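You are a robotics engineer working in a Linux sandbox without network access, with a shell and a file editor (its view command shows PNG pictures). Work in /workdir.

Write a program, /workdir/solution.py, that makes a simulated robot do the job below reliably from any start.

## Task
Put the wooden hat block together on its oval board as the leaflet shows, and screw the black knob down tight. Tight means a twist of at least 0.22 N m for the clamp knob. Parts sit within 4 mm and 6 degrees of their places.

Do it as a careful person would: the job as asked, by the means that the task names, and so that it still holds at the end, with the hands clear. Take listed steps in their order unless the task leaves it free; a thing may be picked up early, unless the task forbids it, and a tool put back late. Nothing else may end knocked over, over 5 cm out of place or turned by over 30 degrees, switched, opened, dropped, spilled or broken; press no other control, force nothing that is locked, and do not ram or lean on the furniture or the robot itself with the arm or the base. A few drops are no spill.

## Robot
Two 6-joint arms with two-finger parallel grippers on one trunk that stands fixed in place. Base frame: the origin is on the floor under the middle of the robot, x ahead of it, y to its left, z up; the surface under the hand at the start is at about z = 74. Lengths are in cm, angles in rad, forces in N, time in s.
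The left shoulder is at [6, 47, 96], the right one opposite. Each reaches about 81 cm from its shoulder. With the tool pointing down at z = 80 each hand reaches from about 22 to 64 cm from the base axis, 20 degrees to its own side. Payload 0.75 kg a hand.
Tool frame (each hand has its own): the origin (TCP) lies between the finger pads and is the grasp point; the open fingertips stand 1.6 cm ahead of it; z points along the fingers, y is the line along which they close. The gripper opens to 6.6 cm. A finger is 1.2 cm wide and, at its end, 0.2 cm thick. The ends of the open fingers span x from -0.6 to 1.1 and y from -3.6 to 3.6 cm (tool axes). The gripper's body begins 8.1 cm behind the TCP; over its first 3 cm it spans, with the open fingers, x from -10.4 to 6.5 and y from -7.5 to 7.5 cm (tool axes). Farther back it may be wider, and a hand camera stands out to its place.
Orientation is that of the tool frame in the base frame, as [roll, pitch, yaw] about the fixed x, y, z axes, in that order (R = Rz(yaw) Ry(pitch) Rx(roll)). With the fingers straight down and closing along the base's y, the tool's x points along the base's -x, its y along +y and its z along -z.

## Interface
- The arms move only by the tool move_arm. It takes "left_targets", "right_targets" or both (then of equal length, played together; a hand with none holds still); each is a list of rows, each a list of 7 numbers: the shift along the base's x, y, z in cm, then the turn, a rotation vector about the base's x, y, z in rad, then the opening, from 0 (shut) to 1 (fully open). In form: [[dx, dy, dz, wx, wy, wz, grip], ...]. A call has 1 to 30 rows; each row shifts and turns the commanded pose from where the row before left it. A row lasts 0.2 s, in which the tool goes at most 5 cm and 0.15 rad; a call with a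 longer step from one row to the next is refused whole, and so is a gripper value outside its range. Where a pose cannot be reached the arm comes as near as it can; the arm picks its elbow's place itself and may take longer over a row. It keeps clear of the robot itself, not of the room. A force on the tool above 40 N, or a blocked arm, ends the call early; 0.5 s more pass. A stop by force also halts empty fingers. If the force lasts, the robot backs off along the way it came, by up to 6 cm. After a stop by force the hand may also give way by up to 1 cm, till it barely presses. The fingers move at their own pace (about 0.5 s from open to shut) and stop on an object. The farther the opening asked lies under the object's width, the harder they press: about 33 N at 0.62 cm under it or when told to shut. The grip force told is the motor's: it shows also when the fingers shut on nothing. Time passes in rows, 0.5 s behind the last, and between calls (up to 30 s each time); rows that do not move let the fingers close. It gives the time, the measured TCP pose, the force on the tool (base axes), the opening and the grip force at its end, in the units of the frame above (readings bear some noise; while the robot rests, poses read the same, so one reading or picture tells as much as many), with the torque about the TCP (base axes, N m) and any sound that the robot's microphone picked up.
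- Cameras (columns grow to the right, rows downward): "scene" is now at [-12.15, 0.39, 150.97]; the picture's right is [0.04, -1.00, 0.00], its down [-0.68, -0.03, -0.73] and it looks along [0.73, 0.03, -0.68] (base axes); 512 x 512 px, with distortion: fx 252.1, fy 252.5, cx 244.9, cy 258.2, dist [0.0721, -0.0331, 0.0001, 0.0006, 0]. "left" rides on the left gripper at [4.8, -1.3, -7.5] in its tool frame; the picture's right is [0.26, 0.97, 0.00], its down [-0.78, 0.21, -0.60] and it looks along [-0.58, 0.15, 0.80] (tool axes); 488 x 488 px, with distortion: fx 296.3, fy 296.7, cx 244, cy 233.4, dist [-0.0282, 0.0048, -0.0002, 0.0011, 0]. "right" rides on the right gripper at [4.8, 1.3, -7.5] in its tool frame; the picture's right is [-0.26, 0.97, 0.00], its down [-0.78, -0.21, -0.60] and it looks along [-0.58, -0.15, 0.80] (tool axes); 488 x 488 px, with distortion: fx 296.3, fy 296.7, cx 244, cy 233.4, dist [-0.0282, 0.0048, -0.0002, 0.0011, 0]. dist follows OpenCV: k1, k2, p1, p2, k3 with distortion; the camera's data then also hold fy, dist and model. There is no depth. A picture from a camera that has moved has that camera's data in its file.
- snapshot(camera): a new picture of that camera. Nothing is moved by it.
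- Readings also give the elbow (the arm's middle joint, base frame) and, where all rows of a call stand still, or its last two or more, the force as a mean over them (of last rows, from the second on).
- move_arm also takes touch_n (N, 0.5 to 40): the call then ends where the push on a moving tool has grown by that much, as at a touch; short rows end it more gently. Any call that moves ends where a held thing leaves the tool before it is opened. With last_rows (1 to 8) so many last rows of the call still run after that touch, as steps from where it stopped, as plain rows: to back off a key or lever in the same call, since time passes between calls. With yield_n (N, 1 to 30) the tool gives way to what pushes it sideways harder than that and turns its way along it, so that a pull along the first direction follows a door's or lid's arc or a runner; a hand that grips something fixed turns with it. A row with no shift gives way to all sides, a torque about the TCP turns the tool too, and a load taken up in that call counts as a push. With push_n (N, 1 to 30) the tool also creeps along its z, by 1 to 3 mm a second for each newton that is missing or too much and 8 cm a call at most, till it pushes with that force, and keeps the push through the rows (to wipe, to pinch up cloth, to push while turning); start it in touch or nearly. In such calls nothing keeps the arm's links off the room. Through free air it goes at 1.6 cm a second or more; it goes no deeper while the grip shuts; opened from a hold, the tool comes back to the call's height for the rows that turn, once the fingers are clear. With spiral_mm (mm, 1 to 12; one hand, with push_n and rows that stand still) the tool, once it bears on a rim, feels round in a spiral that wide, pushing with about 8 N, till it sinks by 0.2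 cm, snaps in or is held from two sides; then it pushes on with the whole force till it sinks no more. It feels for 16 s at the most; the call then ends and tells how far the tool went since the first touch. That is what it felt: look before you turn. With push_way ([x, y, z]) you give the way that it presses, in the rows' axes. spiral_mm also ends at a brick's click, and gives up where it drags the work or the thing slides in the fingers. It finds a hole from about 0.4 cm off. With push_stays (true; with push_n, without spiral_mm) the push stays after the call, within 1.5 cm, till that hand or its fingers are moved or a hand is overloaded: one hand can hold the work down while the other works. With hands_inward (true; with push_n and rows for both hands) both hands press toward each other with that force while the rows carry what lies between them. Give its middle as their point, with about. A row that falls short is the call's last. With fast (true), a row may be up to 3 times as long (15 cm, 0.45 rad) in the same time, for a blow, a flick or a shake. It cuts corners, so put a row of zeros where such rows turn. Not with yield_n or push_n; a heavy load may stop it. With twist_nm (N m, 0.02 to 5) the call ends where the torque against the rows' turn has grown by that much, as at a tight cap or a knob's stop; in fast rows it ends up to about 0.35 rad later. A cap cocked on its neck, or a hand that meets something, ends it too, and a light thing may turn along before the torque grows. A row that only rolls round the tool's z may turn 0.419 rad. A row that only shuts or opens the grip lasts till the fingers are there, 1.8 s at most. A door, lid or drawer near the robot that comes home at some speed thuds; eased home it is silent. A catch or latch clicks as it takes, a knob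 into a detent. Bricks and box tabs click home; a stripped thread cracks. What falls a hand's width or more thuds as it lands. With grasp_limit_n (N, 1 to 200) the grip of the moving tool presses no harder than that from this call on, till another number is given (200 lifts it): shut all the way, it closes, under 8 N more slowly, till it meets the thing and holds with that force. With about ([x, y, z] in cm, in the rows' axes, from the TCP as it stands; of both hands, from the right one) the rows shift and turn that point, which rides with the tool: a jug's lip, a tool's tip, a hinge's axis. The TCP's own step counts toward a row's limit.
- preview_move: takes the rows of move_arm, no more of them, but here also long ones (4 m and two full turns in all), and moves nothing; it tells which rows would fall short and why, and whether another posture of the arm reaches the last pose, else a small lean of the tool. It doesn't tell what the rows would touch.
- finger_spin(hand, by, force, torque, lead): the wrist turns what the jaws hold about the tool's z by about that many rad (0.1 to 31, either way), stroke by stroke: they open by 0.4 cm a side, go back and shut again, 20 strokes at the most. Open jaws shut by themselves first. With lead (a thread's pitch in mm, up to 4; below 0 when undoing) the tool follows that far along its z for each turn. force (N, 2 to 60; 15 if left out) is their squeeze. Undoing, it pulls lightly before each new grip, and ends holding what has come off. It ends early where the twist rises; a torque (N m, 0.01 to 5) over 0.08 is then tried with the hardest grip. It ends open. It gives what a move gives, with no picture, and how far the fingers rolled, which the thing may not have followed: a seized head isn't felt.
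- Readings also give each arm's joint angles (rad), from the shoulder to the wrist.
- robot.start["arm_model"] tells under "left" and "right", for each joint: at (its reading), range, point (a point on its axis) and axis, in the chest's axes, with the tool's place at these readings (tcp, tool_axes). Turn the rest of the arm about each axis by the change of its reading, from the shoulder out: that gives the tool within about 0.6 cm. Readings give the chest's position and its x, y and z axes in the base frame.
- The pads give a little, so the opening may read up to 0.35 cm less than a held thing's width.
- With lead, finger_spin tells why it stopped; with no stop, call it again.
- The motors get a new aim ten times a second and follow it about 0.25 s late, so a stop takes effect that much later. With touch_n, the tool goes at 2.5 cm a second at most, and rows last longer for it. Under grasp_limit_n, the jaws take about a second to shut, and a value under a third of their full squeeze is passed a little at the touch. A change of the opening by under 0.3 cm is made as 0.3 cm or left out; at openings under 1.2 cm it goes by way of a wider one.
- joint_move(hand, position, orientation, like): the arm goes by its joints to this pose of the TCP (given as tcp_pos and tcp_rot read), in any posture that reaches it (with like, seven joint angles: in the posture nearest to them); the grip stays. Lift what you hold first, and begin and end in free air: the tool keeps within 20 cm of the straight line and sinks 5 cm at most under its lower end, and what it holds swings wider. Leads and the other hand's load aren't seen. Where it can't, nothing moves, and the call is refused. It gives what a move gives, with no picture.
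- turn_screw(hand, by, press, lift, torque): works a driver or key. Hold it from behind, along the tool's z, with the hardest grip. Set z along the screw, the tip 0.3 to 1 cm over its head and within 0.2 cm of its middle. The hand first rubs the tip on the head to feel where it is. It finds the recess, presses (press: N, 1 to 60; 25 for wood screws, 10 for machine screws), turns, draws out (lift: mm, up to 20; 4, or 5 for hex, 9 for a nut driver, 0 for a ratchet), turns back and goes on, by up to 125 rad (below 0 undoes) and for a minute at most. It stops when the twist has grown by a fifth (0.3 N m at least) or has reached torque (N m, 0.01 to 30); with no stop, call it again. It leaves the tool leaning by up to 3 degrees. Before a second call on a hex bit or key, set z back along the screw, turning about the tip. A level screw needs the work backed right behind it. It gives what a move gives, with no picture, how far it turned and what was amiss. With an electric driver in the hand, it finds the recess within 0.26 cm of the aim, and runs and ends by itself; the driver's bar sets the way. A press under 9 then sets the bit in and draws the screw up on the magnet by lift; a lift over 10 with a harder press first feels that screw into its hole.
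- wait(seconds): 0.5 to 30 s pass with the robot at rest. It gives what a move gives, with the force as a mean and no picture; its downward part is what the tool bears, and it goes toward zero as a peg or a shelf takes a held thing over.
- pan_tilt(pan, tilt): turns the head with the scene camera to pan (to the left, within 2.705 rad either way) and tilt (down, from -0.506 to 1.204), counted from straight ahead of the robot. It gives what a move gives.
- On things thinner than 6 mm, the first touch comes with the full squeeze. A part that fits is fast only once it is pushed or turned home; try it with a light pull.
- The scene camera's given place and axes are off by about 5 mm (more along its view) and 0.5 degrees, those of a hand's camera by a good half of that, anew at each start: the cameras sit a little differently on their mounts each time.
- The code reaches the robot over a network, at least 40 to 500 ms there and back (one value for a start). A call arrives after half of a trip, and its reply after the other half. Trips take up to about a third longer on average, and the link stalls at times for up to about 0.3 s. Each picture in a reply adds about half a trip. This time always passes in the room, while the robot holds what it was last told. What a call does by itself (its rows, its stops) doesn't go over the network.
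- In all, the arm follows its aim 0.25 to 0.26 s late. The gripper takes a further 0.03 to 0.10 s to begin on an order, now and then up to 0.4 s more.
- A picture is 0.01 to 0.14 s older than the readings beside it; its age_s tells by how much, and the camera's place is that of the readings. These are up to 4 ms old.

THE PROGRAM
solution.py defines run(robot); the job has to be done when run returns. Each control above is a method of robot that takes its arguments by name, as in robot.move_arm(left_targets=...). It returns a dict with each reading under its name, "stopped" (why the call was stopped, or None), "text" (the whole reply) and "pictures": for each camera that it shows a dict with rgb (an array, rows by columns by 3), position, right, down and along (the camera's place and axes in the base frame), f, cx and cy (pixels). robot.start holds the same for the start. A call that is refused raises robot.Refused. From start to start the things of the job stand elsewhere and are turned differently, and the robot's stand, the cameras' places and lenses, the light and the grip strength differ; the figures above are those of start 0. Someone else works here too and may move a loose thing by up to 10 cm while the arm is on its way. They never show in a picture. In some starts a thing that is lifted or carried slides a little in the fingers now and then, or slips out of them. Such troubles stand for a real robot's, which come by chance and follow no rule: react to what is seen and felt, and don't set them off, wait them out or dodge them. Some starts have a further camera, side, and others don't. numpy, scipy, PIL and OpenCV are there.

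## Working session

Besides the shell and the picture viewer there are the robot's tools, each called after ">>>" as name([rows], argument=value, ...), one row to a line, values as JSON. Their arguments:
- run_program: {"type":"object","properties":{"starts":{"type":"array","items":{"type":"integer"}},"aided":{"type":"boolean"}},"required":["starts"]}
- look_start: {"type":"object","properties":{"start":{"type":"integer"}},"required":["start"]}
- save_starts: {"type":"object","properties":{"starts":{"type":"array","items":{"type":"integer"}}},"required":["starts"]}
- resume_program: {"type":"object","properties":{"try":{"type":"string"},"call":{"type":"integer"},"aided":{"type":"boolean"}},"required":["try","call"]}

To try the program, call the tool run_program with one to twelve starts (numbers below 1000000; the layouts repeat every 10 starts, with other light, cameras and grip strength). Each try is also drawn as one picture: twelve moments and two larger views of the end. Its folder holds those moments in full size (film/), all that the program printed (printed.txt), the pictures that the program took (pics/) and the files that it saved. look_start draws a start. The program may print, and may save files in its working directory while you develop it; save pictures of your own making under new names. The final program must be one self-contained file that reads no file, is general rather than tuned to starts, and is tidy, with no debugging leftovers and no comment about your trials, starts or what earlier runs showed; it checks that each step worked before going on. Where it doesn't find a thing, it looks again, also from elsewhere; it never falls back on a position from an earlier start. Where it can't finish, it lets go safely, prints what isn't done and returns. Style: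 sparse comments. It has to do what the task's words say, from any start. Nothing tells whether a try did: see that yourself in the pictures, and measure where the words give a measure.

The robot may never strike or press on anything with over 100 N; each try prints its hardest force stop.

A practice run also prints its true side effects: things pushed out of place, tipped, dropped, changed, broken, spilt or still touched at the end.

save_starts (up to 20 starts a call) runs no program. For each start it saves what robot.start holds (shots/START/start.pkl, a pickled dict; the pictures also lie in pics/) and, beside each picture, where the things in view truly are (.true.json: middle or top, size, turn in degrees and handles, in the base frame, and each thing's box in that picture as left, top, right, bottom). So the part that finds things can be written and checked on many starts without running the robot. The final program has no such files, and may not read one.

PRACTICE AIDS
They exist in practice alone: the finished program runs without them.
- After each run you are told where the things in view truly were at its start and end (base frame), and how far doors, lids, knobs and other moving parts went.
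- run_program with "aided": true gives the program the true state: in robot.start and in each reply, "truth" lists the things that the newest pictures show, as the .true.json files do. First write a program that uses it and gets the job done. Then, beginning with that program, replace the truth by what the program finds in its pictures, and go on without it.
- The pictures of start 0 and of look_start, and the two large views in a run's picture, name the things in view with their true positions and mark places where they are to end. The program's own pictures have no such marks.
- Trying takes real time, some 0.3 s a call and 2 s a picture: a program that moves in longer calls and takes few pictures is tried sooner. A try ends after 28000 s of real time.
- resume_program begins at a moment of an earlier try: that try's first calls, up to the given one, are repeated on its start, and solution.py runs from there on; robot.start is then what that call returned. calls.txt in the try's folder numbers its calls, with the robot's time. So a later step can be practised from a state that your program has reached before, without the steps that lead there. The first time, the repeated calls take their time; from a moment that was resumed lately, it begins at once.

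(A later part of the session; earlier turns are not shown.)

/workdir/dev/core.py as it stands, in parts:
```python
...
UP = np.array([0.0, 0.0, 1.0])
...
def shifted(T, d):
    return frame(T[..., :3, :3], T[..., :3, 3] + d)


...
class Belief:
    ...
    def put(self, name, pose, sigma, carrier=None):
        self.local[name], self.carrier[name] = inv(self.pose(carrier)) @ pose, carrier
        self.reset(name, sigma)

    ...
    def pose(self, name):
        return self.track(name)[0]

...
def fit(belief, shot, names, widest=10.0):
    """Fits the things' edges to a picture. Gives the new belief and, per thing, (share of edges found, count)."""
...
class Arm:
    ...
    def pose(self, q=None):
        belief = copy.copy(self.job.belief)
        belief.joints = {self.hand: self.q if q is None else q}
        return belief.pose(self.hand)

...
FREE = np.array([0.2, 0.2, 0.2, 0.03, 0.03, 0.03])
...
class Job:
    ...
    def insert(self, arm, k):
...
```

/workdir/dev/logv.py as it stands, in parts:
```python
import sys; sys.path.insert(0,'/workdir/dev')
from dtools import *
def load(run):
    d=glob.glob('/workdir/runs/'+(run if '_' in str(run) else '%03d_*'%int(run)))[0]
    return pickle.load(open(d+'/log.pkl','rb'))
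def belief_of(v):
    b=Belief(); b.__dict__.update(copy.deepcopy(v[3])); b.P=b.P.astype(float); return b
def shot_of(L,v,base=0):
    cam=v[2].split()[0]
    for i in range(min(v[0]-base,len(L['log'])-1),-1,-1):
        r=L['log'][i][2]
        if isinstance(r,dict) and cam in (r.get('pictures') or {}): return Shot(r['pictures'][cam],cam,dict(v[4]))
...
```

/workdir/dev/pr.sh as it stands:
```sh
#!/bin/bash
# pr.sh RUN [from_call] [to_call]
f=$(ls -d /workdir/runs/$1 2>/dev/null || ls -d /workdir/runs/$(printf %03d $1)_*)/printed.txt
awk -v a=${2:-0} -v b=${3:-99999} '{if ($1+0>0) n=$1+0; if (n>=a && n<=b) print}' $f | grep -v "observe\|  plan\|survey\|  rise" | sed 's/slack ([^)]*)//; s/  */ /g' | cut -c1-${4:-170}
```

```bash
cd /workdir; dev/pr.sh 26 455 9999 150 | grep -v " grip \| settle " > /tmp/o; grep "est " /tmp/o; grep -o "tw [-0-9.]*" /tmp/o | cut -c4- | tr '\n' ' '; echo; tail -42 /tmp/o
```

```text
 460 1008.1 [(86.9, -135.0)] [(84.2, 171.0)] est 0.89
 472 1039.0 [(86.8, -85.0)] [(84.2, 170.0)] est 0.81
 484 1069.8 [(86.7, -33.0)] [(84.2, 170.0)] est 0.72
 497 1104.1 [(86.6, 19.0)] [(84.2, 170.0)] est 0.62
 509 1134.9 [(86.5, 70.0)] [(84.2, 170.0)] est 0.51
 521 1166.1 [(86.4, 120.0)] [(84.2, 170.0)] est 0.41
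 549 1209.6 [(86.3, 172.0)] [(84.2, 170.0)] est 0.31
 577 1252.5 [(86.2, -133.0)] [(84.2, 170.0)] est 0.19
 593 1274.2 [(86.2, -154.0)] [(84.2, 170.0)] est 0.19
 603 1288.6 [(86.2, -154.0)] [(84.2, 170.0)] est 0.17
0.11 0.06 0.04 0.06 0.08 0.08 0.04 0.06 0.07 0.06 0.05 0.00 0.07 0.04 0.07 0.02 0.07 0.05 0.05 0.03 0.06 0.08 0.06 0.09 0.09 0.06 0.04 0.08 0.08 0.09 0.09 0.06 0.04 0.04 0.02 0.03 0.06 0.01 0.03 0.06 0.07 0.08 0.10 0.03 0.06 0.13 0.11 0.11 0.06 0.04 0.08 0.04 0.06 0.05 0.00 0.08 0.07 0.04 0.09 0.15 0.43 0.32 0.52 0.38 0.41 0.26 0.48 0.43 
 559 1224.7 turned 13 tw 0.11 3.45 (0.17 0.15 -0.04 | 0.3 -0.5 0.6)
 560 1225.8 turned 15 tw 0.11 3.45 (0.18 0.10 -0.04 | 0.1 -0.7 0.6)
 561 1226.9 turned 17 tw 0.06 3.45 (0.17 0.00 -0.05 | 0.0 -0.7 0.7)
 562 1228.1 turned 19 tw 0.04 3.45 (0.11 -0.01 -0.05 | -0.0 -0.7 0.4)
 563 1229.2 turned 21 tw 0.08 3.45 (0.07 -0.08 -0.07 | -0.1 -0.8 0.4)
 564 1230.4 turned 23 tw 0.04 3.44 (0.04 -0.10 -0.08 | -0.2 -1.0 0.5)
 565 1231.6 turned 25 tw 0.06 3.44 (0.01 -0.11 -0.08 | -0.2 -0.8 0.2)
 566 1232.8 turned 27 tw 0.05 3.44 (-0.07 -0.10 -0.09 | -0.2 -0.9 0.1)
 567 1233.9 turned 29 tw 0.00 3.44 (-0.10 -0.09 -0.08 | -0.4 -0.9 -0.1)
 568 1235.2 turned 31 tw 0.08 3.44 (-0.15 -0.05 -0.10 | -0.3 -0.6 0.3)
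 569 1236.4 turned 33 tw 0.07 3.44 (-0.16 -0.04 -0.09 | -0.1 -0.5 0.3)
 570 1237.5 turned 35 tw 0.04 3.44 (-0.18 0.00 -0.12 | 0.0 -0.3 0.4)
 571 1238.7 turned 37 tw 0.09 3.44 (-0.18 0.05 -0.12 | 0.0 -0.1 0.1)
 572 1239.8 turned 39 tw 0.15 3.44 (-0.20 0.09 -0.12 | 0.2 0.1 0.9)
 574 1242.8 glide (-0.26 0.27 -0.37 | 0.6 0.6 -0.2) F [0.4, -0.5, -4.9]
 577 1252.5 [(86.2, -133.0)] [(84.2, 170.0)] est 0.19
 579 1258.1 glide (-0.01 0.15 0.13 | 0.1 0.0 0.2) F [0.6, -1.1, 2.3]
 581 1260.8 turned 1 tw 0.43 3.42 (-0.04 0.13 0.18 | 0.2 0.0 2.7)
 583 1262.5 later [-0.06, 0.18, 0.35] [(86.2, -147.0)]
 584 1263.9 turned 3 tw 0.32 3.42 (-0.01 0.34 0.17 | 0.5 0.0 2.4)
 586 1265.6 later [-0.05, -0.21, 0.19] [(86.2, -150.0)]
 587 1267.1 turned 5 tw 0.52 3.45 (0.05 0.54 0.17 | 0.8 0.2 3.7)
 589 1268.8 later [-0.21, -0.37, 0.46] [(86.2, -154.0)]
 591 1272.1 glide (-0.15 0.39 -0.47 | 1.3 0.6 0.2) F [0.7, -0.3, -5.2]
 593 1274.2 [(86.2, -154.0)] [(84.2, 170.0)] est 0.19
 595 1279.9 glide (-0.03 0.17 0.12 | 0.3 -0.1 0.2) F [1.3, -0.8, 2.6]
 597 1282.3 turned 1 tw 0.38 3.49 (-0.05 0.20 0.13 | 0.2 0.2 2.7)
 599 1284.0 later [0.02, -0.03, 0.34] [(86.2, -154.0)]
 601 1287.4 glide (-0.23 0.31 -0.48 | 1.1 0.8 0.1) F [0.4, -0.2, -3.8]
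 603 1288.6 [(86.2, -154.0)] [(84.2, 170.0)] est 0.17
 606 1297.5 glide (0.06 0.01 0.13 | -0.2 -0.4 -0.2) F [1.5, -1.3, 2.1]
 608 1300.0 turned 1 tw 0.41 3.48 (0.01 0.07 0.05 | -0.0 -0.3 2.4)
 610 1301.9 later [-0.05, -0.13, 0.34] [(86.2, -155.0)]
 611 1303.1 turned 2 tw 0.26 3.45 (0.00 0.08 0.03 | 0.0 -0.3 1.4)
 613 1304.8 later [0.07, -0.09, 0.22] [(86.2, -155.0)]
 614 1306.1 turned 3 tw 0.48 3.44 (-0.04 0.14 0.02 | 0.1 -0.1 3.1)
 616 1307.8 later [-0.11, -0.31, 0.41] [(86.2, -156.0)]
 617 1309.2 turned 4 tw 0.43 3.45 (-0.02 0.12 0.03 | 0.2 -0.1 2.8)
 619 1310.9 later [-0.04, 0.2, 0.29] [(86.2, -156.0)]
 621 1314.3 glide (-0.18 0.21 -0.26 | 0.8 0.6 -0.2) F [-0.1, -0.6, -3.8]
 623 1319.0 [(86.2, -156.0)]
 623 1319.0 END real 521 cpu 7
```

```bash
cd /workdir; cat > /tmp/a.py <<'E'
import sys; sys.path.insert(0,'/workdir/dev')
from logv import *
import re
for run in ('022_start0','022_start1'):
    L=load(run); prev=set()
    for l in open(f'runs/{run}/printed.txt'):
        if 'SEATED' not in l: continue
        n=int(l.split()[0]); v=[v for v in L['views'] if v[0]==n][-1]; b=belief_of(v); sh=shot_of(L,v)
        names={x for x in b.local if b.carrier[x]=='board'}; name=(names-prev).pop(); prev=names
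        z0=b.local[name][2,3]; o=[]
        for above in (0,.8,1.6,2.4):
            c=copy.deepcopy(b); c.put(name,shifted(b.pose(name),above*UP),FREE*(1,1,1,.5,.5,1),'board'); c,s=fit(c,sh,[name],6)
            o.append('%.2f/%d z%.2f'%(*s.get(name,(0,0)),c.local[name][2,3]-z0))
        print(run[-1],n,name,' | '.join(o))
E
python /tmp/a.py
```

```text
0 62 long 2 0.99/209 z0.01 | 0.99/208 z0.04 | 0.47/215 z0.57 | 0.24/222 z2.17
0 90 long 1 0.96/236 z0.00 | 0.97/237 z0.03 | 0.38/245 z0.83 | 0.28/251 z2.11
0 140 short 2 1.00/178 z0.00 | 1.00/179 z0.03 | 0.57/226 z0.88 | 0.29/238 z2.08
0 166 short 1 0.99/168 z-0.00 | 0.99/168 z0.03 | 0.33/214 z1.13 | 0.25/237 z2.44
0 218 side 1 0.99/171 z0.02 | 1.00/173 z0.05 | 0.36/163 z1.52 | 0.36/164 z2.29
0 255 side 2 1.00/165 z-0.01 | 1.00/166 z0.04 | 0.82/165 z0.32 | 0.17/177 z2.34
0 328 end 1 0.77/79 z0.01 | 0.78/82 z0.05 | 0.71/123 z1.86 | 0.74/124 z1.97
0 357 end 2 0.98/81 z0.05 | 0.97/77 z0.11 | 0.66/92 z0.88 | 0.57/120 z1.92
0 406 centre 1 0.98/49 z0.07 | 0.92/64 z0.37 | 0.71/126 z1.41 | 0.76/134 z2.06
0 431 bar 1 0.94/178 z0.14 | 0.90/177 z0.26 | 0.54/196 z1.16 | 0.36/212 z2.33
1 66 long 1 0.98/140 z0.01 | 0.94/143 z0.04 | 0.20/179 z1.59 | 0.13/189 z2.37
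1 97 long 2 0.97/204 z0.01 | 0.97/203 z0.04 | 0.34/208 z1.19 | 0.22/219 z2.19
1 146 short 1 0.98/186 z-0.00 | 0.98/186 z0.03 | 0.51/210 z0.83 | 0.41/216 z1.11
1 171 short 2 0.97/187 z0.01 | 0.96/189 z0.05 | 0.43/197 z1.16 | 0.30/199 z1.93
1 203 side 2 0.97/119 z0.00 | 0.98/119 z0.04 | 0.20/118 z1.51 | 0.21/127 z2.09
1 230 side 1 1.00/146 z-0.01 | 1.00/146 z0.04 | 0.71/149 z0.33 | 0.06/158 z2.40
1 289 end 1 0.99/56 z0.03 | 0.98/60 z0.07 | 0.36/92 z0.85 | 0.06/114 z2.30
1 318 end 2 0.98/87 z0.00 | 0.98/87 z0.06 | 0.73/120 z1.67 | 0.70/119 z1.81
1 355 centre 1 0.98/49 z0.09 | 0.95/92 z0.67 | 0.58/90 z0.75 | 0.74/140 z1.83
1 380 bar 1 0.79/214 z0.17 | 0.68/220 z0.72 | 0.69/217 z0.97 | 0.43/217 z2.26
```

```bash
cd /workdir; ls; ls dev dev/src; wc -l dev/src/*.py
```

```text
dev
pics
runs
shots
solution.py
start0
dev:
ba.py
build.py
cal_f.py
cal_p.py
cal_p2.py
cal_p3.py
core.py
dtools.py
err.pkl
err.py
err2.py
err2lib.py
explore_lib.py
fric.py
g.json
g3.json
jerr.py
kin0.py
logv.py
mock.py
plansim.py
poses2.pkl
pr.sh
res.py
shapes.py
sheet.py
src
tools.py
vis.py

dev/src:
1_base.py
2_vision.py
3_motion.py
4_job.py
dbg.py
  322 dev/src/1_base.py
  369 dev/src/2_vision.py
  321 dev/src/3_motion.py
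  547 dev/src/4_job.py
   79 dev/src/dbg.py
 1638 total
```

```bash
cd /workdir; cat dev/src/1_base.py
```

```text
"""Puts the wooden hat block together on its oval board and screws the clamp knob tight.

Lengths are in cm, angles in rad, and poses are 4 x 4 matrices in the base frame.
"""
import copy

import cv2
import numpy as np
from scipy.spatial import ConvexHull
from scipy.spatial.transform import Rotation

TABLE = 74.0
UP = np.array([0.0, 0.0, 1.0])
HANDS = ("left", "right")


class Trouble(Exception):
    """A step did not work; the job looks again and takes it up afresh."""


# ---------------------------------------------------------------- geometry

def rot(w):
    return cv2.Rodrigues(np.asarray(w, float))[0]


def about(axis, angle):
    """Rotations about the base's x (0), y (1) or z (2), for one angle or many."""
    angle = np.asarray(angle, float)
    R = np.zeros(angle.shape + (3, 3))
    i, j = (axis + 1) % 3, (axis + 2) % 3
    R[..., axis, axis] = 1
    R[..., i, i] = R[..., j, j] = np.cos(angle)
    R[..., j, i], R[..., i, j] = np.sin(angle), -np.sin(angle)
    return R


def frame(R=np.eye(3), p=(0, 0, 0)):
    R, p = np.asarray(R, float), np.asarray(p, float)
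    T = np.zeros(np.broadcast_shapes(R.shape[:-2], p.shape[:-1]) + (4, 4))
    T[..., :3, :3], T[..., :3, 3], T[..., 3, 3] = R, p, 1
    return T


def shifted(T, d):
    return frame(T[..., :3, :3], T[..., :3, 3] + d)


def inv(T):
    return frame(T[:3, :3].T, -T[:3, :3].T @ T[:3, 3])


def apply(T, P):
    if T.ndim == 2:
        return np.asarray(P) @ T[:3, :3].T + T[:3, 3]
    return P @ T[:, :3, :3].swapaxes(1, 2) + T[:, None, :3, 3]


def nudge(T, d):
    return frame(rot(d[3:]) @ T[..., :3, :3], T[..., :3, 3] + d[:3])


def gap(A, B):
    return np.r_[A[:3, 3] - B[:3, 3], Rotation.from_matrix(A[:3, :3] @ B[:3, :3].T).as_rotvec()]


def norm(v):
    return np.linalg.norm(v, axis=-1)


def unit(v):
    return v / (norm(v)[..., None] + 1e-12)


def ramp(v, zero, one):
    return np.clip((v - zero) / (one - zero), 0, 1)


def level(xy, z):
    return np.c_[np.asarray(xy, float), np.full(len(xy), z)]


def oval(a, b, t):
    return np.c_[a * np.cos(t), b * np.sin(t)]


def circle(r, at=(0, 0), n=16):
    return oval(r, r, np.arange(n) * 2 * np.pi / n) + at


def rectangle(x, y):
    return np.array([(x, y), (-x, y), (-x, -y), (x, -y)])


def grid(lo, hi, step):
    axes = [np.linspace(a, b, int(np.ceil((b - a) / step)) + 1) for a, b in zip(lo, hi)]
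    return np.stack(np.meshgrid(*axes), -1).reshape(-1, len(lo))


def disc(at, radius, step):
    xy = grid((-radius, -radius), (radius, radius), step)
    return xy[norm(xy) <= radius] + at[:2]


# ---------------------------------------------------------------- the things of the job

PLAIN, HOLE, STEEL = range(3)


class Shape:
    """Edges to match against pictures, and convex solids that hide and obstruct."""

    def __init__(self):
        self.edges, self.solids, self.outlines = [], [], {}

    def add_edges(self, A, B, n1, n2, tag):
        crease = (np.sum(n1 * n2, 1) < 0.85) | (tag == HOLE)
        self.edges.append(np.c_[A, B, n1, n2, crease, np.full(len(A), tag)])

    def solid(self, V):
        hull = ConvexHull(V)
        planes = hull.equations[np.unique(hull.equations.round(4), axis=0, return_index=True)[1]]
        mid = (V.min(0) + V.max(0)) / 2
        self.solids.append((planes, V[hull.vertices], mid, norm(V - mid).max()))
        return hull

    def convex(self, *rings, tag=PLAIN):
        V = np.vstack(rings)
        hull = self.solid(V)
        face, corner = np.nonzero(hull.neighbors > np.arange(len(hull.neighbors))[:, None])
        A, B = (V[hull.simplices[face, (corner + k) % 3]] for k in (1, 2))
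        n1, n2 = hull.equations[face, :3], hull.equations[hull.neighbors[face, corner], :3]
        keep = np.sum(n1 * n2, 1) < 1 - 1e-7
        self.add_edges(A[keep], B[keep], n1[keep], n2[keep], tag)
        return self

    def prism(self, xy, height):
        after = np.roll(xy, -1, 0)
        side = unit(np.cross(level(after - xy, 0), UP))
        up = np.tile(UP, (len(xy), 1))
        self.add_edges(level(xy, 0), level(after, 0), side, -up, PLAIN)
        self.add_edges(level(xy, height), level(after, height), side, up, PLAIN)
        self.add_edges(level(xy, 0), level(xy, height), side, np.roll(side, 1, 0), PLAIN)
        return self

    def hole(self, at, radius, z):
        A, up = level(circle(radius, at, 24), z), np.tile(UP, (24, 1))
        self.add_edges(A, np.roll(A, -1, 0), up, up, HOLE)
        return self

    def done(self):
        E = np.vstack(self.edges)
        cuts = np.ceil(norm(E[:, 3:6] - E[:, :3]) + 1e-6).astype(int)
        step = (np.arange(cuts.sum()) - np.repeat(np.cumsum(cuts) - cuts, cuts))[:, None]
        E = np.repeat(E, cuts, 0)
        piece = (E[:, 3:6] - E[:, :3]) / np.repeat(cuts, cuts)[:, None]
        self.A, self.B = E[:, :3] + piece * step, E[:, :3] + piece * (step + 1)
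        self.n1, self.n2, self.crease, self.tag = E[:, 6:9], E[:, 9:12], E[:, 12] > 0, E[:, 13].astype(int)
        cells = np.floor(self.A / 0.9)
        self.skin = self.A[np.unique(cells, axis=0, return_index=True)[1]]
        self.height = self.A[:, 2].max()
        self.core = UP * self.A[self.tag == PLAIN, 2].max() / 2
        return self


BOARD_TOP, PIN_TOP, ROD_TOP = 1.6, 3.2, 13.5
LONG_PIN, SHORT_PIN = (5.93, 8.721), (10.684, 4.024)
BRIMS = {"long": dict(outer=(14.07, 12.645), inner=(9.411, 7.962), spans=(0.88, 0.875), middle=-np.pi / 2,
                      origin=(0, -8.8), holes=((5.92, -0.043), (-5.92, -0.043))),
         "short": dict(outer=(14.052, 12.539), inner=(9.31, 7.861), spans=(0.677, 0.673), middle=0.0,
                       origin=(10.65, 0), holes=((0.031, 4.024), (0.031, -4.024)))}


def board_shape():
    xy = oval(15.2, 13.7, np.arange(96) * np.pi / 48)
    shape = Shape().prism(xy, BOARD_TOP)
    shape.solid(np.r_[level(xy[::2], 0), level(xy[::2], BOARD_TOP)])
    for at in np.r_[rectangle(*LONG_PIN), rectangle(*SHORT_PIN)]:
        shape.convex(level(circle(0.375, at), BOARD_TOP), level(circle(0.375, at), PIN_TOP - 0.22),
                     level(circle(0.26, at), PIN_TOP), tag=STEEL)
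    return shape.convex(level(circle(0.385), BOARD_TOP), level(circle(0.375), ROD_TOP - 0.08),
                        level(circle(0.29), ROD_TOP), tag=STEEL)


def brim_shape(outer, inner, spans, middle, origin, holes):
    out, within = (oval(*axes, middle + np.linspace(-s, s, 33)) - origin for axes, s in zip((outer, inner), spans))
    shape = Shape().prism(np.r_[out, within[::-1]], 2.2)
    for i in range(0, 32, 4):
        xy = np.r_[out[i:i + 5:2], within[i:i + 5:4]]
        shape.solid(np.r_[level(xy, 0), level(xy, 2.2)])
    for at in holes:
        shape.hole(at, 0.453, 2.2)
    return shape


def side_shape():
    rings = []
    for z, inset in [(0, 0)] + [(6.594 + 2.606 * np.sin(u), 2.345 * (1 - np.cos(u)))
                                for u in np.linspace(0, np.pi / 2, 8)]:
        a, b = np.array([9.143, 7.589]) - inset - 0.0142 * z
        t = np.arcsin(2.366 / b)
        rings.append(level(oval(a, b, np.linspace(t - np.pi, -t, 25)) + (0, 5.05), z))
    return Shape().convex(*rings)


def end_shape():
    rings = [level([(-2.684, 2.396), (-2.684, -2.396)], z) for z in (0, 8.4)]
    for z, inset in [(0, 0)] + [(6.488 + 2.712 * np.sin(u), 2.096 * (1 - np.cos(u)))
                                for u in np.linspace(0, 0.7825, 4)]:
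        a, b = np.array([9.21, 7.691]) - inset - 0.0243 * z
        t = np.arcsin(2.396 / b)
        rings.append(level(oval(a, b, np.linspace(-t, t, 7)) - (6.5, 0), z))
    return Shape().convex(*rings)


def centre_shape():
    return Shape().convex(level(rectangle(3.39, 2.0), 0), level(rectangle(3.79, 2.4), 1.4),
                          level(rectangle(3.8, 2.4), 8.4)).hole((0, 0), 0.477, 8.4)


def bar_shape():
    xy = oval(1, 1, (np.arange(40) + 0.5) * np.pi / 20)
    xy = np.sign(xy) * np.sqrt(np.abs(xy))
    rings = [level(xy * (6.63 - inset, 2.358 - inset), z) for z, inset in ((0, 0.05), (1.33, 0), (1.81, 0.13))]
    return Shape().convex(*rings, level(xy * (3.0, 1.06), 2.0)).hole((0, 0), 0.478, 2.0)


def knob_shape():
    shape = Shape().convex(level(circle(1.81, n=24), 0.76), level(circle(1.81, n=24), 1.87),
                           level(circle(1.69, n=24), 2.0)).hole((0, 0), 0.426, 2.0)
    return shape.convex(level(circle(0.8), 0), level(circle(0.8), 0.76), tag=STEEL)


def leaflet_shape():
    return Shape().convex(level(rectangle(21, 9.65), 0), level(rectangle(21, 0.1) + (0, 4.5), 26.5))


def hat_shape():
    shape = Shape().convex(level(circle(14), 0), level(circle(14), 2))
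    return shape.convex(level(circle(9.5), 2), level(circle(8.5), 9), level(circle(6), 11.5))


def finger_ring(sign, z, x0, x1, thickness):
    return [(x, sign * y, z) for x in (x0, x1) for y in ((1.6 - z) * 0.097, thickness)]


FINGER = ((1.6, -0.12, 0.88, 0.16), (-3.5, -1.94, 1.9, 2.38), (-4.6, -2.4, 3.0, 2.8), (-5.8, -2.7, 3.2, 3.0),
          (-8.1, -2.2, 2.4, 3.0))
PINCH = np.array([0.38, 0.0, 1.5])


def finger_shape(sign):
    shape = Shape().convex(*(finger_ring(sign, *ring) for ring in FINGER[:2]))
    shape.solid(np.vstack([finger_ring(sign, *ring) for ring in FINGER[1:]]))
    return shape


SHAPES = {kind: shape.done() for kind, shape in dict(
    board=board_shape(), long=brim_shape(**BRIMS["long"]), short=brim_shape(**BRIMS["short"]), side=side_shape(),
    end=end_shape(), centre=centre_shape(), bar=bar_shape(), knob=knob_shape(), leaflet=leaflet_shape(),
    hat=hat_shape(), finger=finger_shape(1), thumb=finger_shape(-1)).items()}

# The leaflet's order, with each kind's place on the board; a pair's second place is half a turn on.
SEATS = dict(long=(0, -8.678, BOARD_TOP), short=(10.653, 0, BOARD_TOP), side=(0, -5.15, BOARD_TOP),
             end=(6.53, 0, BOARD_TOP), centre=(0, 0, BOARD_TOP), bar=(0, 0, 10.0), knob=(0, 0, 12.0))
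PAIRS = ("long", "short", "side", "end")
HEAVY = ("side", "end", "centre")
PARTS = [f"{kind} {i}" for kind in SEATS for i in range(1, 3 if kind in PAIRS else 2)]
TITLES = dict(long="long brim piece", short="short brim piece", side="crown side piece", end="crown end piece",
              centre="centre block", bar="crease bar", knob="clamp knob")


def kind_of(name):
    return name.split()[0]


def seats_of(kind):
    count = 12 if kind == "knob" else 2
    return frame(about(2, np.arange(count) * 2 * np.pi / count)) @ frame(p=SEATS[kind])


# ---------------------------------------------------------------- the arm's kinematics

SHOULDERS = {"left": np.array([6.0, 47.0, 96.0]), "right": np.array([6.0, -47.0, 96.0])}
UPPER_ARM, FOREARM, WRIST = np.array([5.955, 0.0, 30.0]), 30.0, 19.975
CRANK = np.arctan2(UPPER_ARM[0], UPPER_ARM[2])
DOWN = about(1, np.pi)


def forward(hand, q):
    """The tool's pose at these joint angles, and its motion per joint."""
    point, R, axes, points = SHOULDERS[hand], np.eye(3), [], []
    links = (UP * 0, UPPER_ARM, UP * FOREARM, UP * 0, UP * 0, UP * WRIST)
    for angle, axis, link in zip(q, (2, 1, 1, 2, 1, 2), links):
        axes.append(R[:, axis])
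        points.append(point)
        R = R @ about(axis, angle)
        point = point + R @ link
    return frame(R, point), np.c_[np.cross(axes, point - np.array(points)), axes].T


def backward(hand, T):
    """Joint angles for one tool pose or many; out of reach the elbow comes out straight."""
    w = T[..., :3, 3] - T[..., :3, 2] * WRIST - SHOULDERS[hand]
    upper = norm(UPPER_ARM)
    bend = np.arccos(np.clip((np.sum(w * w, -1) - upper ** 2 - FOREARM ** 2) / (2 * upper * FOREARM), -1, 1))
    pan = np.arctan2(w[..., 1], w[..., 0])
    pitch = np.arctan2(norm(w[..., :2]), w[..., 2]) - np.arctan2(FOREARM * np.sin(bend), upper + FOREARM * np.cos(bend))
    M = (about(2, pan) @ about(1, pitch + bend)).swapaxes(-1, -2) @ T[..., :3, :3]
    return np.stack([pan, pitch - CRANK, bend + CRANK, np.arctan2(M[..., 1, 2], M[..., 0, 2]),
                     np.arccos(np.clip(M[..., 2, 2], -1, 1)), np.arctan2(M[..., 2, 1], -M[..., 2, 0])], -1)


def strain(q, spare=1.0):
    """How awkward a posture is; infinite near a joint's end, a straight elbow or a straight wrist."""
    _, pitch, elbow, twist, wrist, roll = np.moveaxis(q, -1, 0)
    bend = elbow - CRANK
    fit = ((bend > 0.16 + 0.18 * spare) & (bend < 2.65) & (pitch < 1.2 - 0.04 * spare) & (pitch > -1.3)
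           & (np.abs(twist) < 2.2 - 0.4 * spare) & (wrist > 0.2 + 0.15 * spare) & (wrist < 2.17 - 0.1 * spare)
           & (np.abs(roll) < 3.03 - 0.15 * spare))
    cost = ramp(bend, 0.7, 0.3) ** 2 + ramp(wrist, 0.7, 0.3) ** 2 + 0.3 * ramp(np.abs(roll), 2.3, 2.9)
    return np.where(fit, cost + 0.2 * twist ** 2, np.inf)
```

```bash
cd /workdir; cat dev/src/2_vision.py
```

```text
# ---------------------------------------------------------------- what is believed about the room

RESTING = np.array([1, 1, 0.004, 0.0005, 0.0005, 0.15])
SLACK = np.array([0.06] * 3 + [0.003] * 3)


class Belief:
    """Kalman filter over the arms' offsets, the cameras' mounts and every thing's pose on its carrier."""

    def __init__(self):
        self.slot, self.local, self.carrier, self.joints, self.offsets = {}, {}, {}, {}, {}
        self.P = np.zeros((0, 0))

    def reset(self, name, sigma):
        if name not in self.slot:
            self.slot[name] = len(self.P) + np.arange(len(sigma))
            self.P = np.pad(self.P, (0, len(sigma)))
        i = self.slot[name]
        self.P[i] = self.P[:, i] = 0
        self.P[i, i] = np.square(sigma)

    def add_arm(self, hand, q):
        """Offsets of the six joints and of the shoulder, and a slack that changes with each move."""
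        self.joints[hand], self.offsets[hand] = q, np.zeros(15)
        self.reset(hand, np.r_[0.02, 0.015, 0.015, 0.05, 0.045, 0.05, 1.2, 1.2, 1.2, SLACK])
        self.measure(self.track(hand)[1][:3], np.zeros(3), [0.5] * 3)

    def moved(self, hand, q, loaded):
        keep = np.exp(-norm(q - self.joints[hand]) / 0.4)
        self.joints[hand] = q
        i = self.slot[hand][9:]
        self.offsets[hand][9:] *= keep
        self.P[i] *= keep
        self.P[:, i] *= keep
        self.P[i, i] += (1 - keep ** 2) * (SLACK * (2 if loaded else 1)) ** 2

    def put(self, name, pose, sigma, carrier=None):
        self.local[name], self.carrier[name] = inv(self.pose(carrier)) @ pose, carrier
        self.reset(name, sigma)

    def loosen(self, name, sigma):
        self.P[self.slot[name], self.slot[name]] += np.square(sigma)

    def spread(self, name):
        return np.sqrt(self.P[self.slot[name], self.slot[name]])

    def forget(self, name):
        self.local.pop(name, None)
        self.carrier.pop(name, None)

    def track(self, name):
        """A pose in the base frame, and its motion per element of the state."""
        J = np.zeros((6, len(self.P)))
        if name is None:
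            return np.eye(4), J
        i = self.slot[name]
        if name in HANDS:
            offsets = self.offsets[name]
            T, by_joint = forward(name, self.joints[name] + offsets[:6])
            J[:, i] = np.c_[by_joint, np.eye(6)[:, :3], np.eye(6)]
            return shifted(nudge(T, offsets[9:]), offsets[6:9]), J
        base, J = self.track(self.carrier[name])
        T = base @ self.local[name]
        J[:3] += np.cross(J[3:].T, T[:3, 3] - base[:3, 3]).T
        J[:3, i[:3]] = J[3:, i[3:]] = base[:3, :3]
        return T, J

    def pose(self, name):
        return self.track(name)[0]

    def solve(self, hand, T):
        """The joint readings at which the tool truly has this pose."""
        offsets = self.offsets[hand]
        return backward(hand, nudge(shifted(T, -offsets[6:9]), -offsets[9:])) - offsets[:6]

    def shift(self, x):
        for hand, offsets in self.offsets.items():
            offsets += x[self.slot[hand]]
        for name, T in self.local.items():
            self.local[name] = nudge(T, x[self.slot[name]])

    def measure(self, J, miss, sigma):
        gain = np.linalg.solve(J @ self.P @ J.T + np.diag(np.square(sigma)), J @ self.P).T
        self.shift(gain @ miss)
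        self.P = self.P - gain @ J @ self.P

    def sighted(self, name, camera, seen):
        """Takes a thing's rough pose in a camera's frame into account."""
        for sigma in (0.3, 0.1):
            (T, J), (C, by_camera) = self.track(name), self.track(camera)
            J = J - by_camera
            J[:3] -= np.cross(by_camera[3:].T, T[:3, 3] - C[:3, 3]).T
            self.measure(J, gap(C @ seen, T), sigma * np.array([1, 1, 1, 0.07, 0.07, 0.07]))


# ---------------------------------------------------------------- pictures

class Shot:
    """A picture with its lens, balanced in colour by the green of the table."""

    def __init__(self, picture, camera, gains):
        self.camera = camera + " camera"
        self.f = np.array([picture["f"], picture.get("fy", picture["f"])])
        self.middle = np.array([picture["cx"], picture["cy"]])
        self.dist = np.asarray(picture.get("dist", np.zeros(5)), float)
        u, _, vt = np.linalg.svd(np.c_[picture["right"], picture["down"], picture["along"]])
        self.given = frame(u @ vt, picture["position"])
        image = cv2.GaussianBlur(np.asarray(picture["rgb"], np.float32), (0, 0), 0.6)
        self.size = np.array(image.shape[1::-1])
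        r, g, b = np.log(image + 8).transpose(2, 0, 1)
        table = (g - r > 0.18) & (g - b > 0.06) & (g - b < 0.35) & (g > 4.2)
        if camera not in gains and table.sum() > 8000:
            gains[camera] = np.array([89, 125, 104]) / np.median(image[table], axis=0)
        self.image = image * np.float32(gains.get(camera, 1))

    def pixels(self, P):
        z = np.maximum(P[..., 2], 0.05)
        x, y = np.clip(P[..., 0] / z, -1.6, 1.6), np.clip(P[..., 1] / z, -1.6, 1.6)
        k1, k2, p1, p2, k3 = self.dist
        r = np.minimum(x * x + y * y, 2.4)
        g = 1 + r * (k1 + r * (k2 + r * k3))
        u = x * g + 2 * p1 * x * y + p2 * (r + 2 * x * x)
        v = y * g + 2 * p2 * x * y + p1 * (r + 2 * y * y)
        return np.stack([u, v], -1) * self.f + self.middle

    def inside(self, uv, margin):
        return np.all((uv > margin) & (uv < self.size - 1 - margin), axis=-1)

    def silhouette(self, shape, T):
        mask = np.zeros(self.image.shape[:2], np.uint8)
        for _, V, _, _ in shape.solids:
            V = apply(T, V)
            if V[:, 2].max() > 1:
                cv2.fillConvexPoly(mask, cv2.convexHull(self.pixels(V).round().astype(np.int32)), 1)
        return mask


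def sample(image, uv, outside=None):
    flat = np.float32(uv).reshape(-1, uv.shape[-2], 2)
    border = dict(borderMode=cv2.BORDER_REPLICATE) if outside is None else dict(borderValue=(outside,) * 4)
    return cv2.remap(image, flat, None, cv2.INTER_LINEAR, **border).reshape(uv.shape[:-1] + image.shape[2:])


def likeness(colours, kind):
    """How well colours suit a kind of thing, from 0 to 1."""
    r, g, b = np.moveaxis(np.log(colours + 8), -1, 0)
    green = g - (r + b) / 2
    if kind == "table":
        return ramp(g - r, 0.05, 0.15) * ramp(g - b, 0.0, 0.06)
    if kind == "hat":
        return ramp(b - r, 0.2, 0.4)
    if kind == "leaflet":
        return ramp(r, 4.7, 5.0) * ramp(green, 0.14, 0.08) * ramp(r - b, 0.35, 0.2)
    if kind == "knob":
        return np.maximum(ramp(green, 0.2, 0.13) * ramp(g, 4.95, 4.65), ramp(g, 4.35, 4.1)) * ramp(np.abs(r - b), 0.28, 0.18)
    if kind == "bar":
        return ramp(r - g, -0.14, -0.04) * ramp(r - b, -0.04, 0.05) * ramp(g, 4.95, 4.6)
    return ramp(r - b, 0.1, 0.22) * ramp(r - g, -0.15, -0.07)


def hidden(eye, P, shape, grow):
    """Which points a shape hides from an eye, all given in the shape's frame."""
    rays = P - eye
    out = np.zeros(len(P), bool)
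    for planes, _, mid, radius in shape.solids:
        t = np.clip(rays @ (mid - eye) / np.sum(rays * rays, 1), 0, 1)
        near = np.nonzero(~out & (norm(eye + rays * t[:, None] - mid) < radius + grow + 0.1))[0]
        if len(near):
            rate = rays[near] @ planes[:, :3].T
            t = (grow - planes[:, :3] @ eye - planes[:, 3]) / np.where(np.abs(rate) < 1e-9, 1e-9, rate)
            out[near] = np.where(rate <= -1e-9, t, 0).max(1).clip(0) < np.where(rate > -1e-9, t, 1).min(1).clip(max=1)
    return out


def outline(shape, eye, spacing):
    """Points along a shape's visible edges: place, direction, way outward, whether on the rim, and tag."""
    view = eye - shape.A
    front1, front2 = np.sum(view * shape.n1, 1) > 0, np.sum(view * shape.n2, 1) > 0
    k = np.nonzero((front1 != front2) | (shape.crease & front1))[0]
    A, B = shape.A[k], shape.B[k]
    length = norm(np.cross(unit(A - eye), unit(B - eye))) * np.where(shape.tag[k] == PLAIN, 1, 1.5)
    total = np.r_[0, np.cumsum(length)]
    at = np.arange(spacing / 2, total[-1], spacing)
    i = np.searchsorted(total, at) - 1
    P, tangent, k = A[i] + (B - A)[i] * ((at - total[i]) / length[i])[:, None], unit(B - A)[i], k[i]
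    out = unit(np.cross(tangent, P - eye))
    out *= np.where(np.sum(out * (shape.n1[k] + shape.n2[k]), 1) < 0, -1, 1)[:, None]
    seen = ~hidden(eye, P, shape, -0.04)
    return P[seen], tangent[seen], out[seen], (front1 != front2)[k][seen], shape.tag[k][seen]


def contour(shot, shape, T, others):
    """The edges that a picture should show of a shape at the pose T in the camera's frame."""
    eye = inv(T)[:3, 3]
    P, tangent, out, rim, tag = outline(shape, eye, min(4.0 / shot.f[0], 0.6 / norm(eye)))
    P, tangent, out = apply(T, P), tangent @ T[:3, :3].T, out @ T[:3, :3].T
    uv = shot.pixels(P)
    keep = shot.inside(uv, 4) & (P[:, 2] > 1.5)
    for other, pose, grow in others:
        back = inv(pose)
        keep[keep] = ~hidden(back[:3, 3], apply(back, P[keep]), other, grow)
    P, uv, tangent, out = P[keep], uv[keep], tangent[keep], out[keep]
    motion = np.stack([shot.pixels(P + 1e-3 * e) - uv for e in np.eye(3)], -1) * 1e3
    normal = unit(np.einsum("nij,nj->ni", motion, tangent))[:, ::-1] * (1, -1)
    normal *= np.where(np.einsum("ni,nij,nj->n", normal, motion, out) < 0, -1, 1)[:, None]
    return dict(P=P, uv=uv, normal=normal, slope=np.einsum("ni,nij->nj", normal, motion), rim=rim[keep], tag=tag[keep])


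def edges_near(shot, c, kind, reach):
    """Per contour point the offsets of the likeliest picture edges along its normal, and their merit."""
    d = np.arange(-reach - 4, reach + 5, dtype=np.float32)
    line = c["uv"][:, None] + d[None, :, None] * c["normal"][:, None]
    along = c["normal"][:, ::-1] * (1, -1) * np.where(c["tag"] == PLAIN, 1.2, 0.6)[:, None]
    profile = sum(sample(shot.image, line + s * along[:, None]) for s in range(-2, 3)) / 5
    step = profile[:, 2:] - profile[:, :-2]
    base = cv2.blur(profile, (7, 1))[:, 1:-1] + 6
    light = np.sum(step * unit(base), 2)
    power = np.sqrt(light ** 2 + 9 * np.maximum(np.sum(step * step, 2) - light ** 2, 0))
    mid, before, after = power[:, 3:-3], power[:, 2:-4], power[:, 4:-2]
    sharp = np.maximum(mid - 0.7 * np.minimum(power[:, :-6], power[:, 6:]), 0) / (norm(base[:, 3:-3]) + 60)
    merit = ((mid > before) & (mid >= after)) * sharp ** 2 / (sharp ** 2 + 0.06 ** 2)
    if kind in ("finger", "thumb"):
        merit *= likeness(profile[:, 2:-6], "knob") * (1 - 0.9 * likeness(profile[:, 6:-2], "knob"))
    elif kind not in ("knob", "leaflet"):
        inner = np.log(profile[:, 2:-6] + 8)
        merit *= np.where(c["tag"][:, None] == PLAIN, 0.05 + 0.95 * ramp(inner[..., 0] - inner[..., 1], -0.2, -0.08), 1)
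    offsets = d[4:-4] + np.clip(0.5 * (before - after) / np.minimum(before - 2 * mid + after, -1e-6), -0.5, 0.5)
    best = np.argsort(-merit, axis=1)[:, :5]
    return np.take_along_axis(offsets, best, 1), np.take_along_axis(merit, best, 1)


def match(offsets, merit, at, sigma):
    """Soft choice among the edges near the expected offset: aim and trust per point."""
    w = merit * np.exp(-0.5 * ((offsets - at[:, None]) / sigma[:, None]) ** 2)
    return (w * w * offsets).sum(1) / ((w * w).sum(1) + 1e-12), w.sum(1) / (w.sum(1) + 0.25)


def bodies(belief):
    return [name for name in belief.local if kind_of(name) in SHAPES]


def fit(belief, shot, names, widest=10.0):
    """Fits the things' edges to a picture. Gives the new belief and, per thing, (share of edges found, count)."""
    belief = copy.deepcopy(belief)
    n = len(belief.P)
    P = np.pad(belief.P, (0, 6 * len(names)))
    P[n:, n:] = np.diag(np.tile([0.012] * 3 + [0.001] * 3, len(names)) ** 2)
    prior, total = np.linalg.inv(P), np.zeros(len(P))
    for scales in ((1, 0.7, 0.5, 0.35), (0.3, 0.2, 0.12), (0.06, 0, 0)):
        C, by_camera = belief.track(shot.camera)
        poses = {name: inv(C) @ belief.pose(name) for name in bodies(belief)}
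        rows, found, owners, contours = [], [], [], {}
        for i, name in enumerate(names):
            own = slice(n + 6 * i, n + 6 * i + 6)
            T, by_body = belief.track(name)
            others = [(SHAPES[kind_of(other)], pose, 0.12 if other in names else 0.25)
                      for other, pose in poses.items() if other != name and kind_of(other) != "board"]
            if name != "board" and "board" in poses:
                others.append((SHAPES["board"], poses["board"], -0.03))
            c = contour(shot, SHAPES[kind_of(name)], inv(C) @ nudge(T, total[own]), others)
            if kind_of(name) in ("finger", "thumb"):
                c = {key: v[c["rim"] & (apply(inv(poses[name]), c["P"])[:, 2] > -3.3)] for key, v in c.items()}
            if len(c["uv"]) < 6:
                continue
            S, W = c["slope"] @ C[:3, :3].T, apply(C, c["P"])
            J = np.zeros((len(S), len(P)))
            J[:, own] = np.c_[S, np.cross(W - T[:3, 3], S)]
            J[:, :n] = J[:, own] @ by_body - np.c_[S, np.cross(W - C[:3, 3], S)] @ by_camera
            spread = np.minimum(np.sqrt(np.sum(J @ P * J, 1)), widest)
            found.append(np.c_[(*edges_near(shot, c, kind_of(name), int(5 + 2.5 * scales[0] * spread.max())), spread)])
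            rows.append(J)
            owners += [name] * len(J)
            contours[name] = c
        if not rows:
            return belief, {}
        J, found, x = np.vstack(rows), np.vstack(found), np.zeros(len(P))
        for scale in scales:
            sigma = np.hypot(1.0, scale * found[:, 10])
            aim, trust = match(found[:, :5], found[:, 5:10], J @ x, sigma)
            weighted = J.T * (0.4 * trust / sigma ** 2)
            information = weighted @ J + prior
            x = np.linalg.solve(information, weighted @ aim - prior @ total)
        belief.shift(x)
        total += x
    belief.P = np.linalg.inv(information)[:n, :n]
    belief.P = (belief.P + belief.P.T) / 2
    trust = match(found[:, :5], found[:, 5:10], J @ x, np.full(len(J), 0.8))[1]
    shares = {}
    for name, c in contours.items():
        c["trust"] = trust[np.array(owners) == name]
        weight = np.where(c["tag"] == STEEL, 0.3, np.where(c["rim"] | (c["tag"] == HOLE), 1, 0.4))
        shares[name] = (np.average(ramp(c["trust"], 0.2, 0.6), weights=weight), weight.sum())
    shot.contours = contours
    return belief, shares


def probes(shape, eye):
    """Points just inside, just outside and well inside a shape's rim, for an eye near this one."""
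    key = (*np.round(unit(eye - shape.core) / 0.14), np.round(np.log(norm(eye - shape.core)) / 0.3))
    if key not in shape.outlines:
        P, _, out, rim, tag = outline(shape, eye, 0.25 / norm(eye))
        k = np.nonzero(rim & (tag == PLAIN))[0]
        k = k[np.linspace(0, len(k) - 1, 48).astype(int)]
        shape.outlines[key] = np.stack([P[k] + d * out[k] for d in (-0.55, 0.55, -1.3)])
    return shape.outlines[key]


def colour_map(belief, shot, kind, skip, distance):
    """Likeness to a kind with the log colours; negative where other known things stand in the way."""
    image = cv2.GaussianBlur(shot.image, (0, 0), max(0.4, 0.12 * shot.f[0] / distance))
    like = cv2.GaussianBlur(likeness(image, kind), (0, 0), max(0.4, 0.25 * shot.f[0] / distance))
    back = inv(belief.pose(shot.camera))
    for name in bodies(belief):
        if name != skip and name not in ("board", "leaflet", "hat"):
            like[shot.silhouette(SHAPES[kind_of(name)], back @ belief.pose(name)) > 0] = -1
    return np.dstack([like, np.log(image + 8)]).astype(np.float32)


def resemblance(colours, uv):
    """How well probes (..., 3, 48, 2) find a thing's colour inside its rim and another outside."""
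    inner, outer, deep = np.moveaxis(sample(colours, uv, -1), -3, 0)
    contrast = np.maximum(1 - outer[..., 0], 0.7 * ramp(norm(inner[..., 1:] - outer[..., 1:]), 0.1, 0.5))
    score = inner[..., 0] * (0.25 + 0.75 * np.where(outer[..., 0] < 0, 0.7, contrast)) * (0.5 + 0.5 * deep[..., 0].clip(0))
    return np.where(inner[..., 0] < 0, 0.4, score).mean(-1)


TURNS = dict(board=(np.pi, 16), long=(2 * np.pi, 48), short=(2 * np.pi, 40), side=(2 * np.pi, 40), end=(2 * np.pi, 20),
             centre=(np.pi, 12), bar=(np.pi, 18), knob=(np.pi, 1), leaflet=(2 * np.pi, 90), hat=(np.pi, 1))


def search(belief, shot, name, spots, rests, count):
    """The likeliest poses of a thing over these spots, as (score, pose), best first."""
    kind = kind_of(name)
    shape, C = SHAPES[kind], belief.pose(shot.camera)
    back, distance = inv(C), norm(np.r_[spots.mean(0), TABLE] - C[:3, 3])
    colours = colour_map(belief, shot, kind, name, distance)
    scores, poses = [], []
    for rest in rests:
        span, steps = TURNS[kind] if rest[2, 2] > 0.9 else (2 * np.pi, 24)
        turned = frame(about(2, np.arange(steps) * span / steps)) @ rest
        like = sample(colours, shot.pixels(apply(back, level(spots, apply(rest, shape.core)[2])))[:, None], -1)[:, 0, 0]
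        likely = spots[(like > 0.4) | (kind == "leaflet") | ((like < 0) & (distance < 50))]
        tiles = np.unique(np.floor(likely / min(12, 0.2 * distance)), axis=0, return_inverse=True)[1]
        for tile in np.unique(tiles):
            here = likely[tiles.ravel() == tile]
            centred = shifted(turned, np.r_[here.mean(0), 0])
            P = np.array([apply(back @ T, probes(shape, apply(inv(T), C[:3, 3]))) for T in centred])
            uv = shot.pixels(P)
            motion = np.float32([shot.pixels(P + back[:3, k]) - shot.pixels(P - back[:3, k]) for k in (0, 1)]) / 2
            for part in np.array_split(here, len(here) // 100 + 1):
                score = resemblance(colours, np.float32(uv) + np.tensordot(np.float32(part - here.mean(0)), motion, 1))
                for i, k in zip(*np.nonzero(score > max(0.4, score.max() - 0.2))):
                    scores.append(score[i, k])
                    poses.append(shifted(turned[k], np.r_[part[i], 0]))
    scores, poses, best = np.array(scores), np.array(poses), []
    while len(scores) and len(best) < count:
        best.append((scores.max(), poses[scores.argmax()]))
        apart = (norm(poses[:, :3, 3] - best[-1][1][:3, 3]) > 2.2) | (norm(poses[:, :3, 0] - best[-1][1][:3, 0]) > 0.6)
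        scores, poses = scores[apart], poses[apart]
    return best


def looks_right(belief, shot, name):
    """The colour score of a thing at its believed pose."""
    shape, T = SHAPES[kind_of(name)], inv(belief.pose(shot.camera)) @ belief.pose(name)
    uv = shot.pixels(apply(T, probes(shape, inv(T)[:3, 3])))
    return resemblance(colour_map(belief, shot, kind_of(name), name, norm(T[:3, 3])), uv)
```

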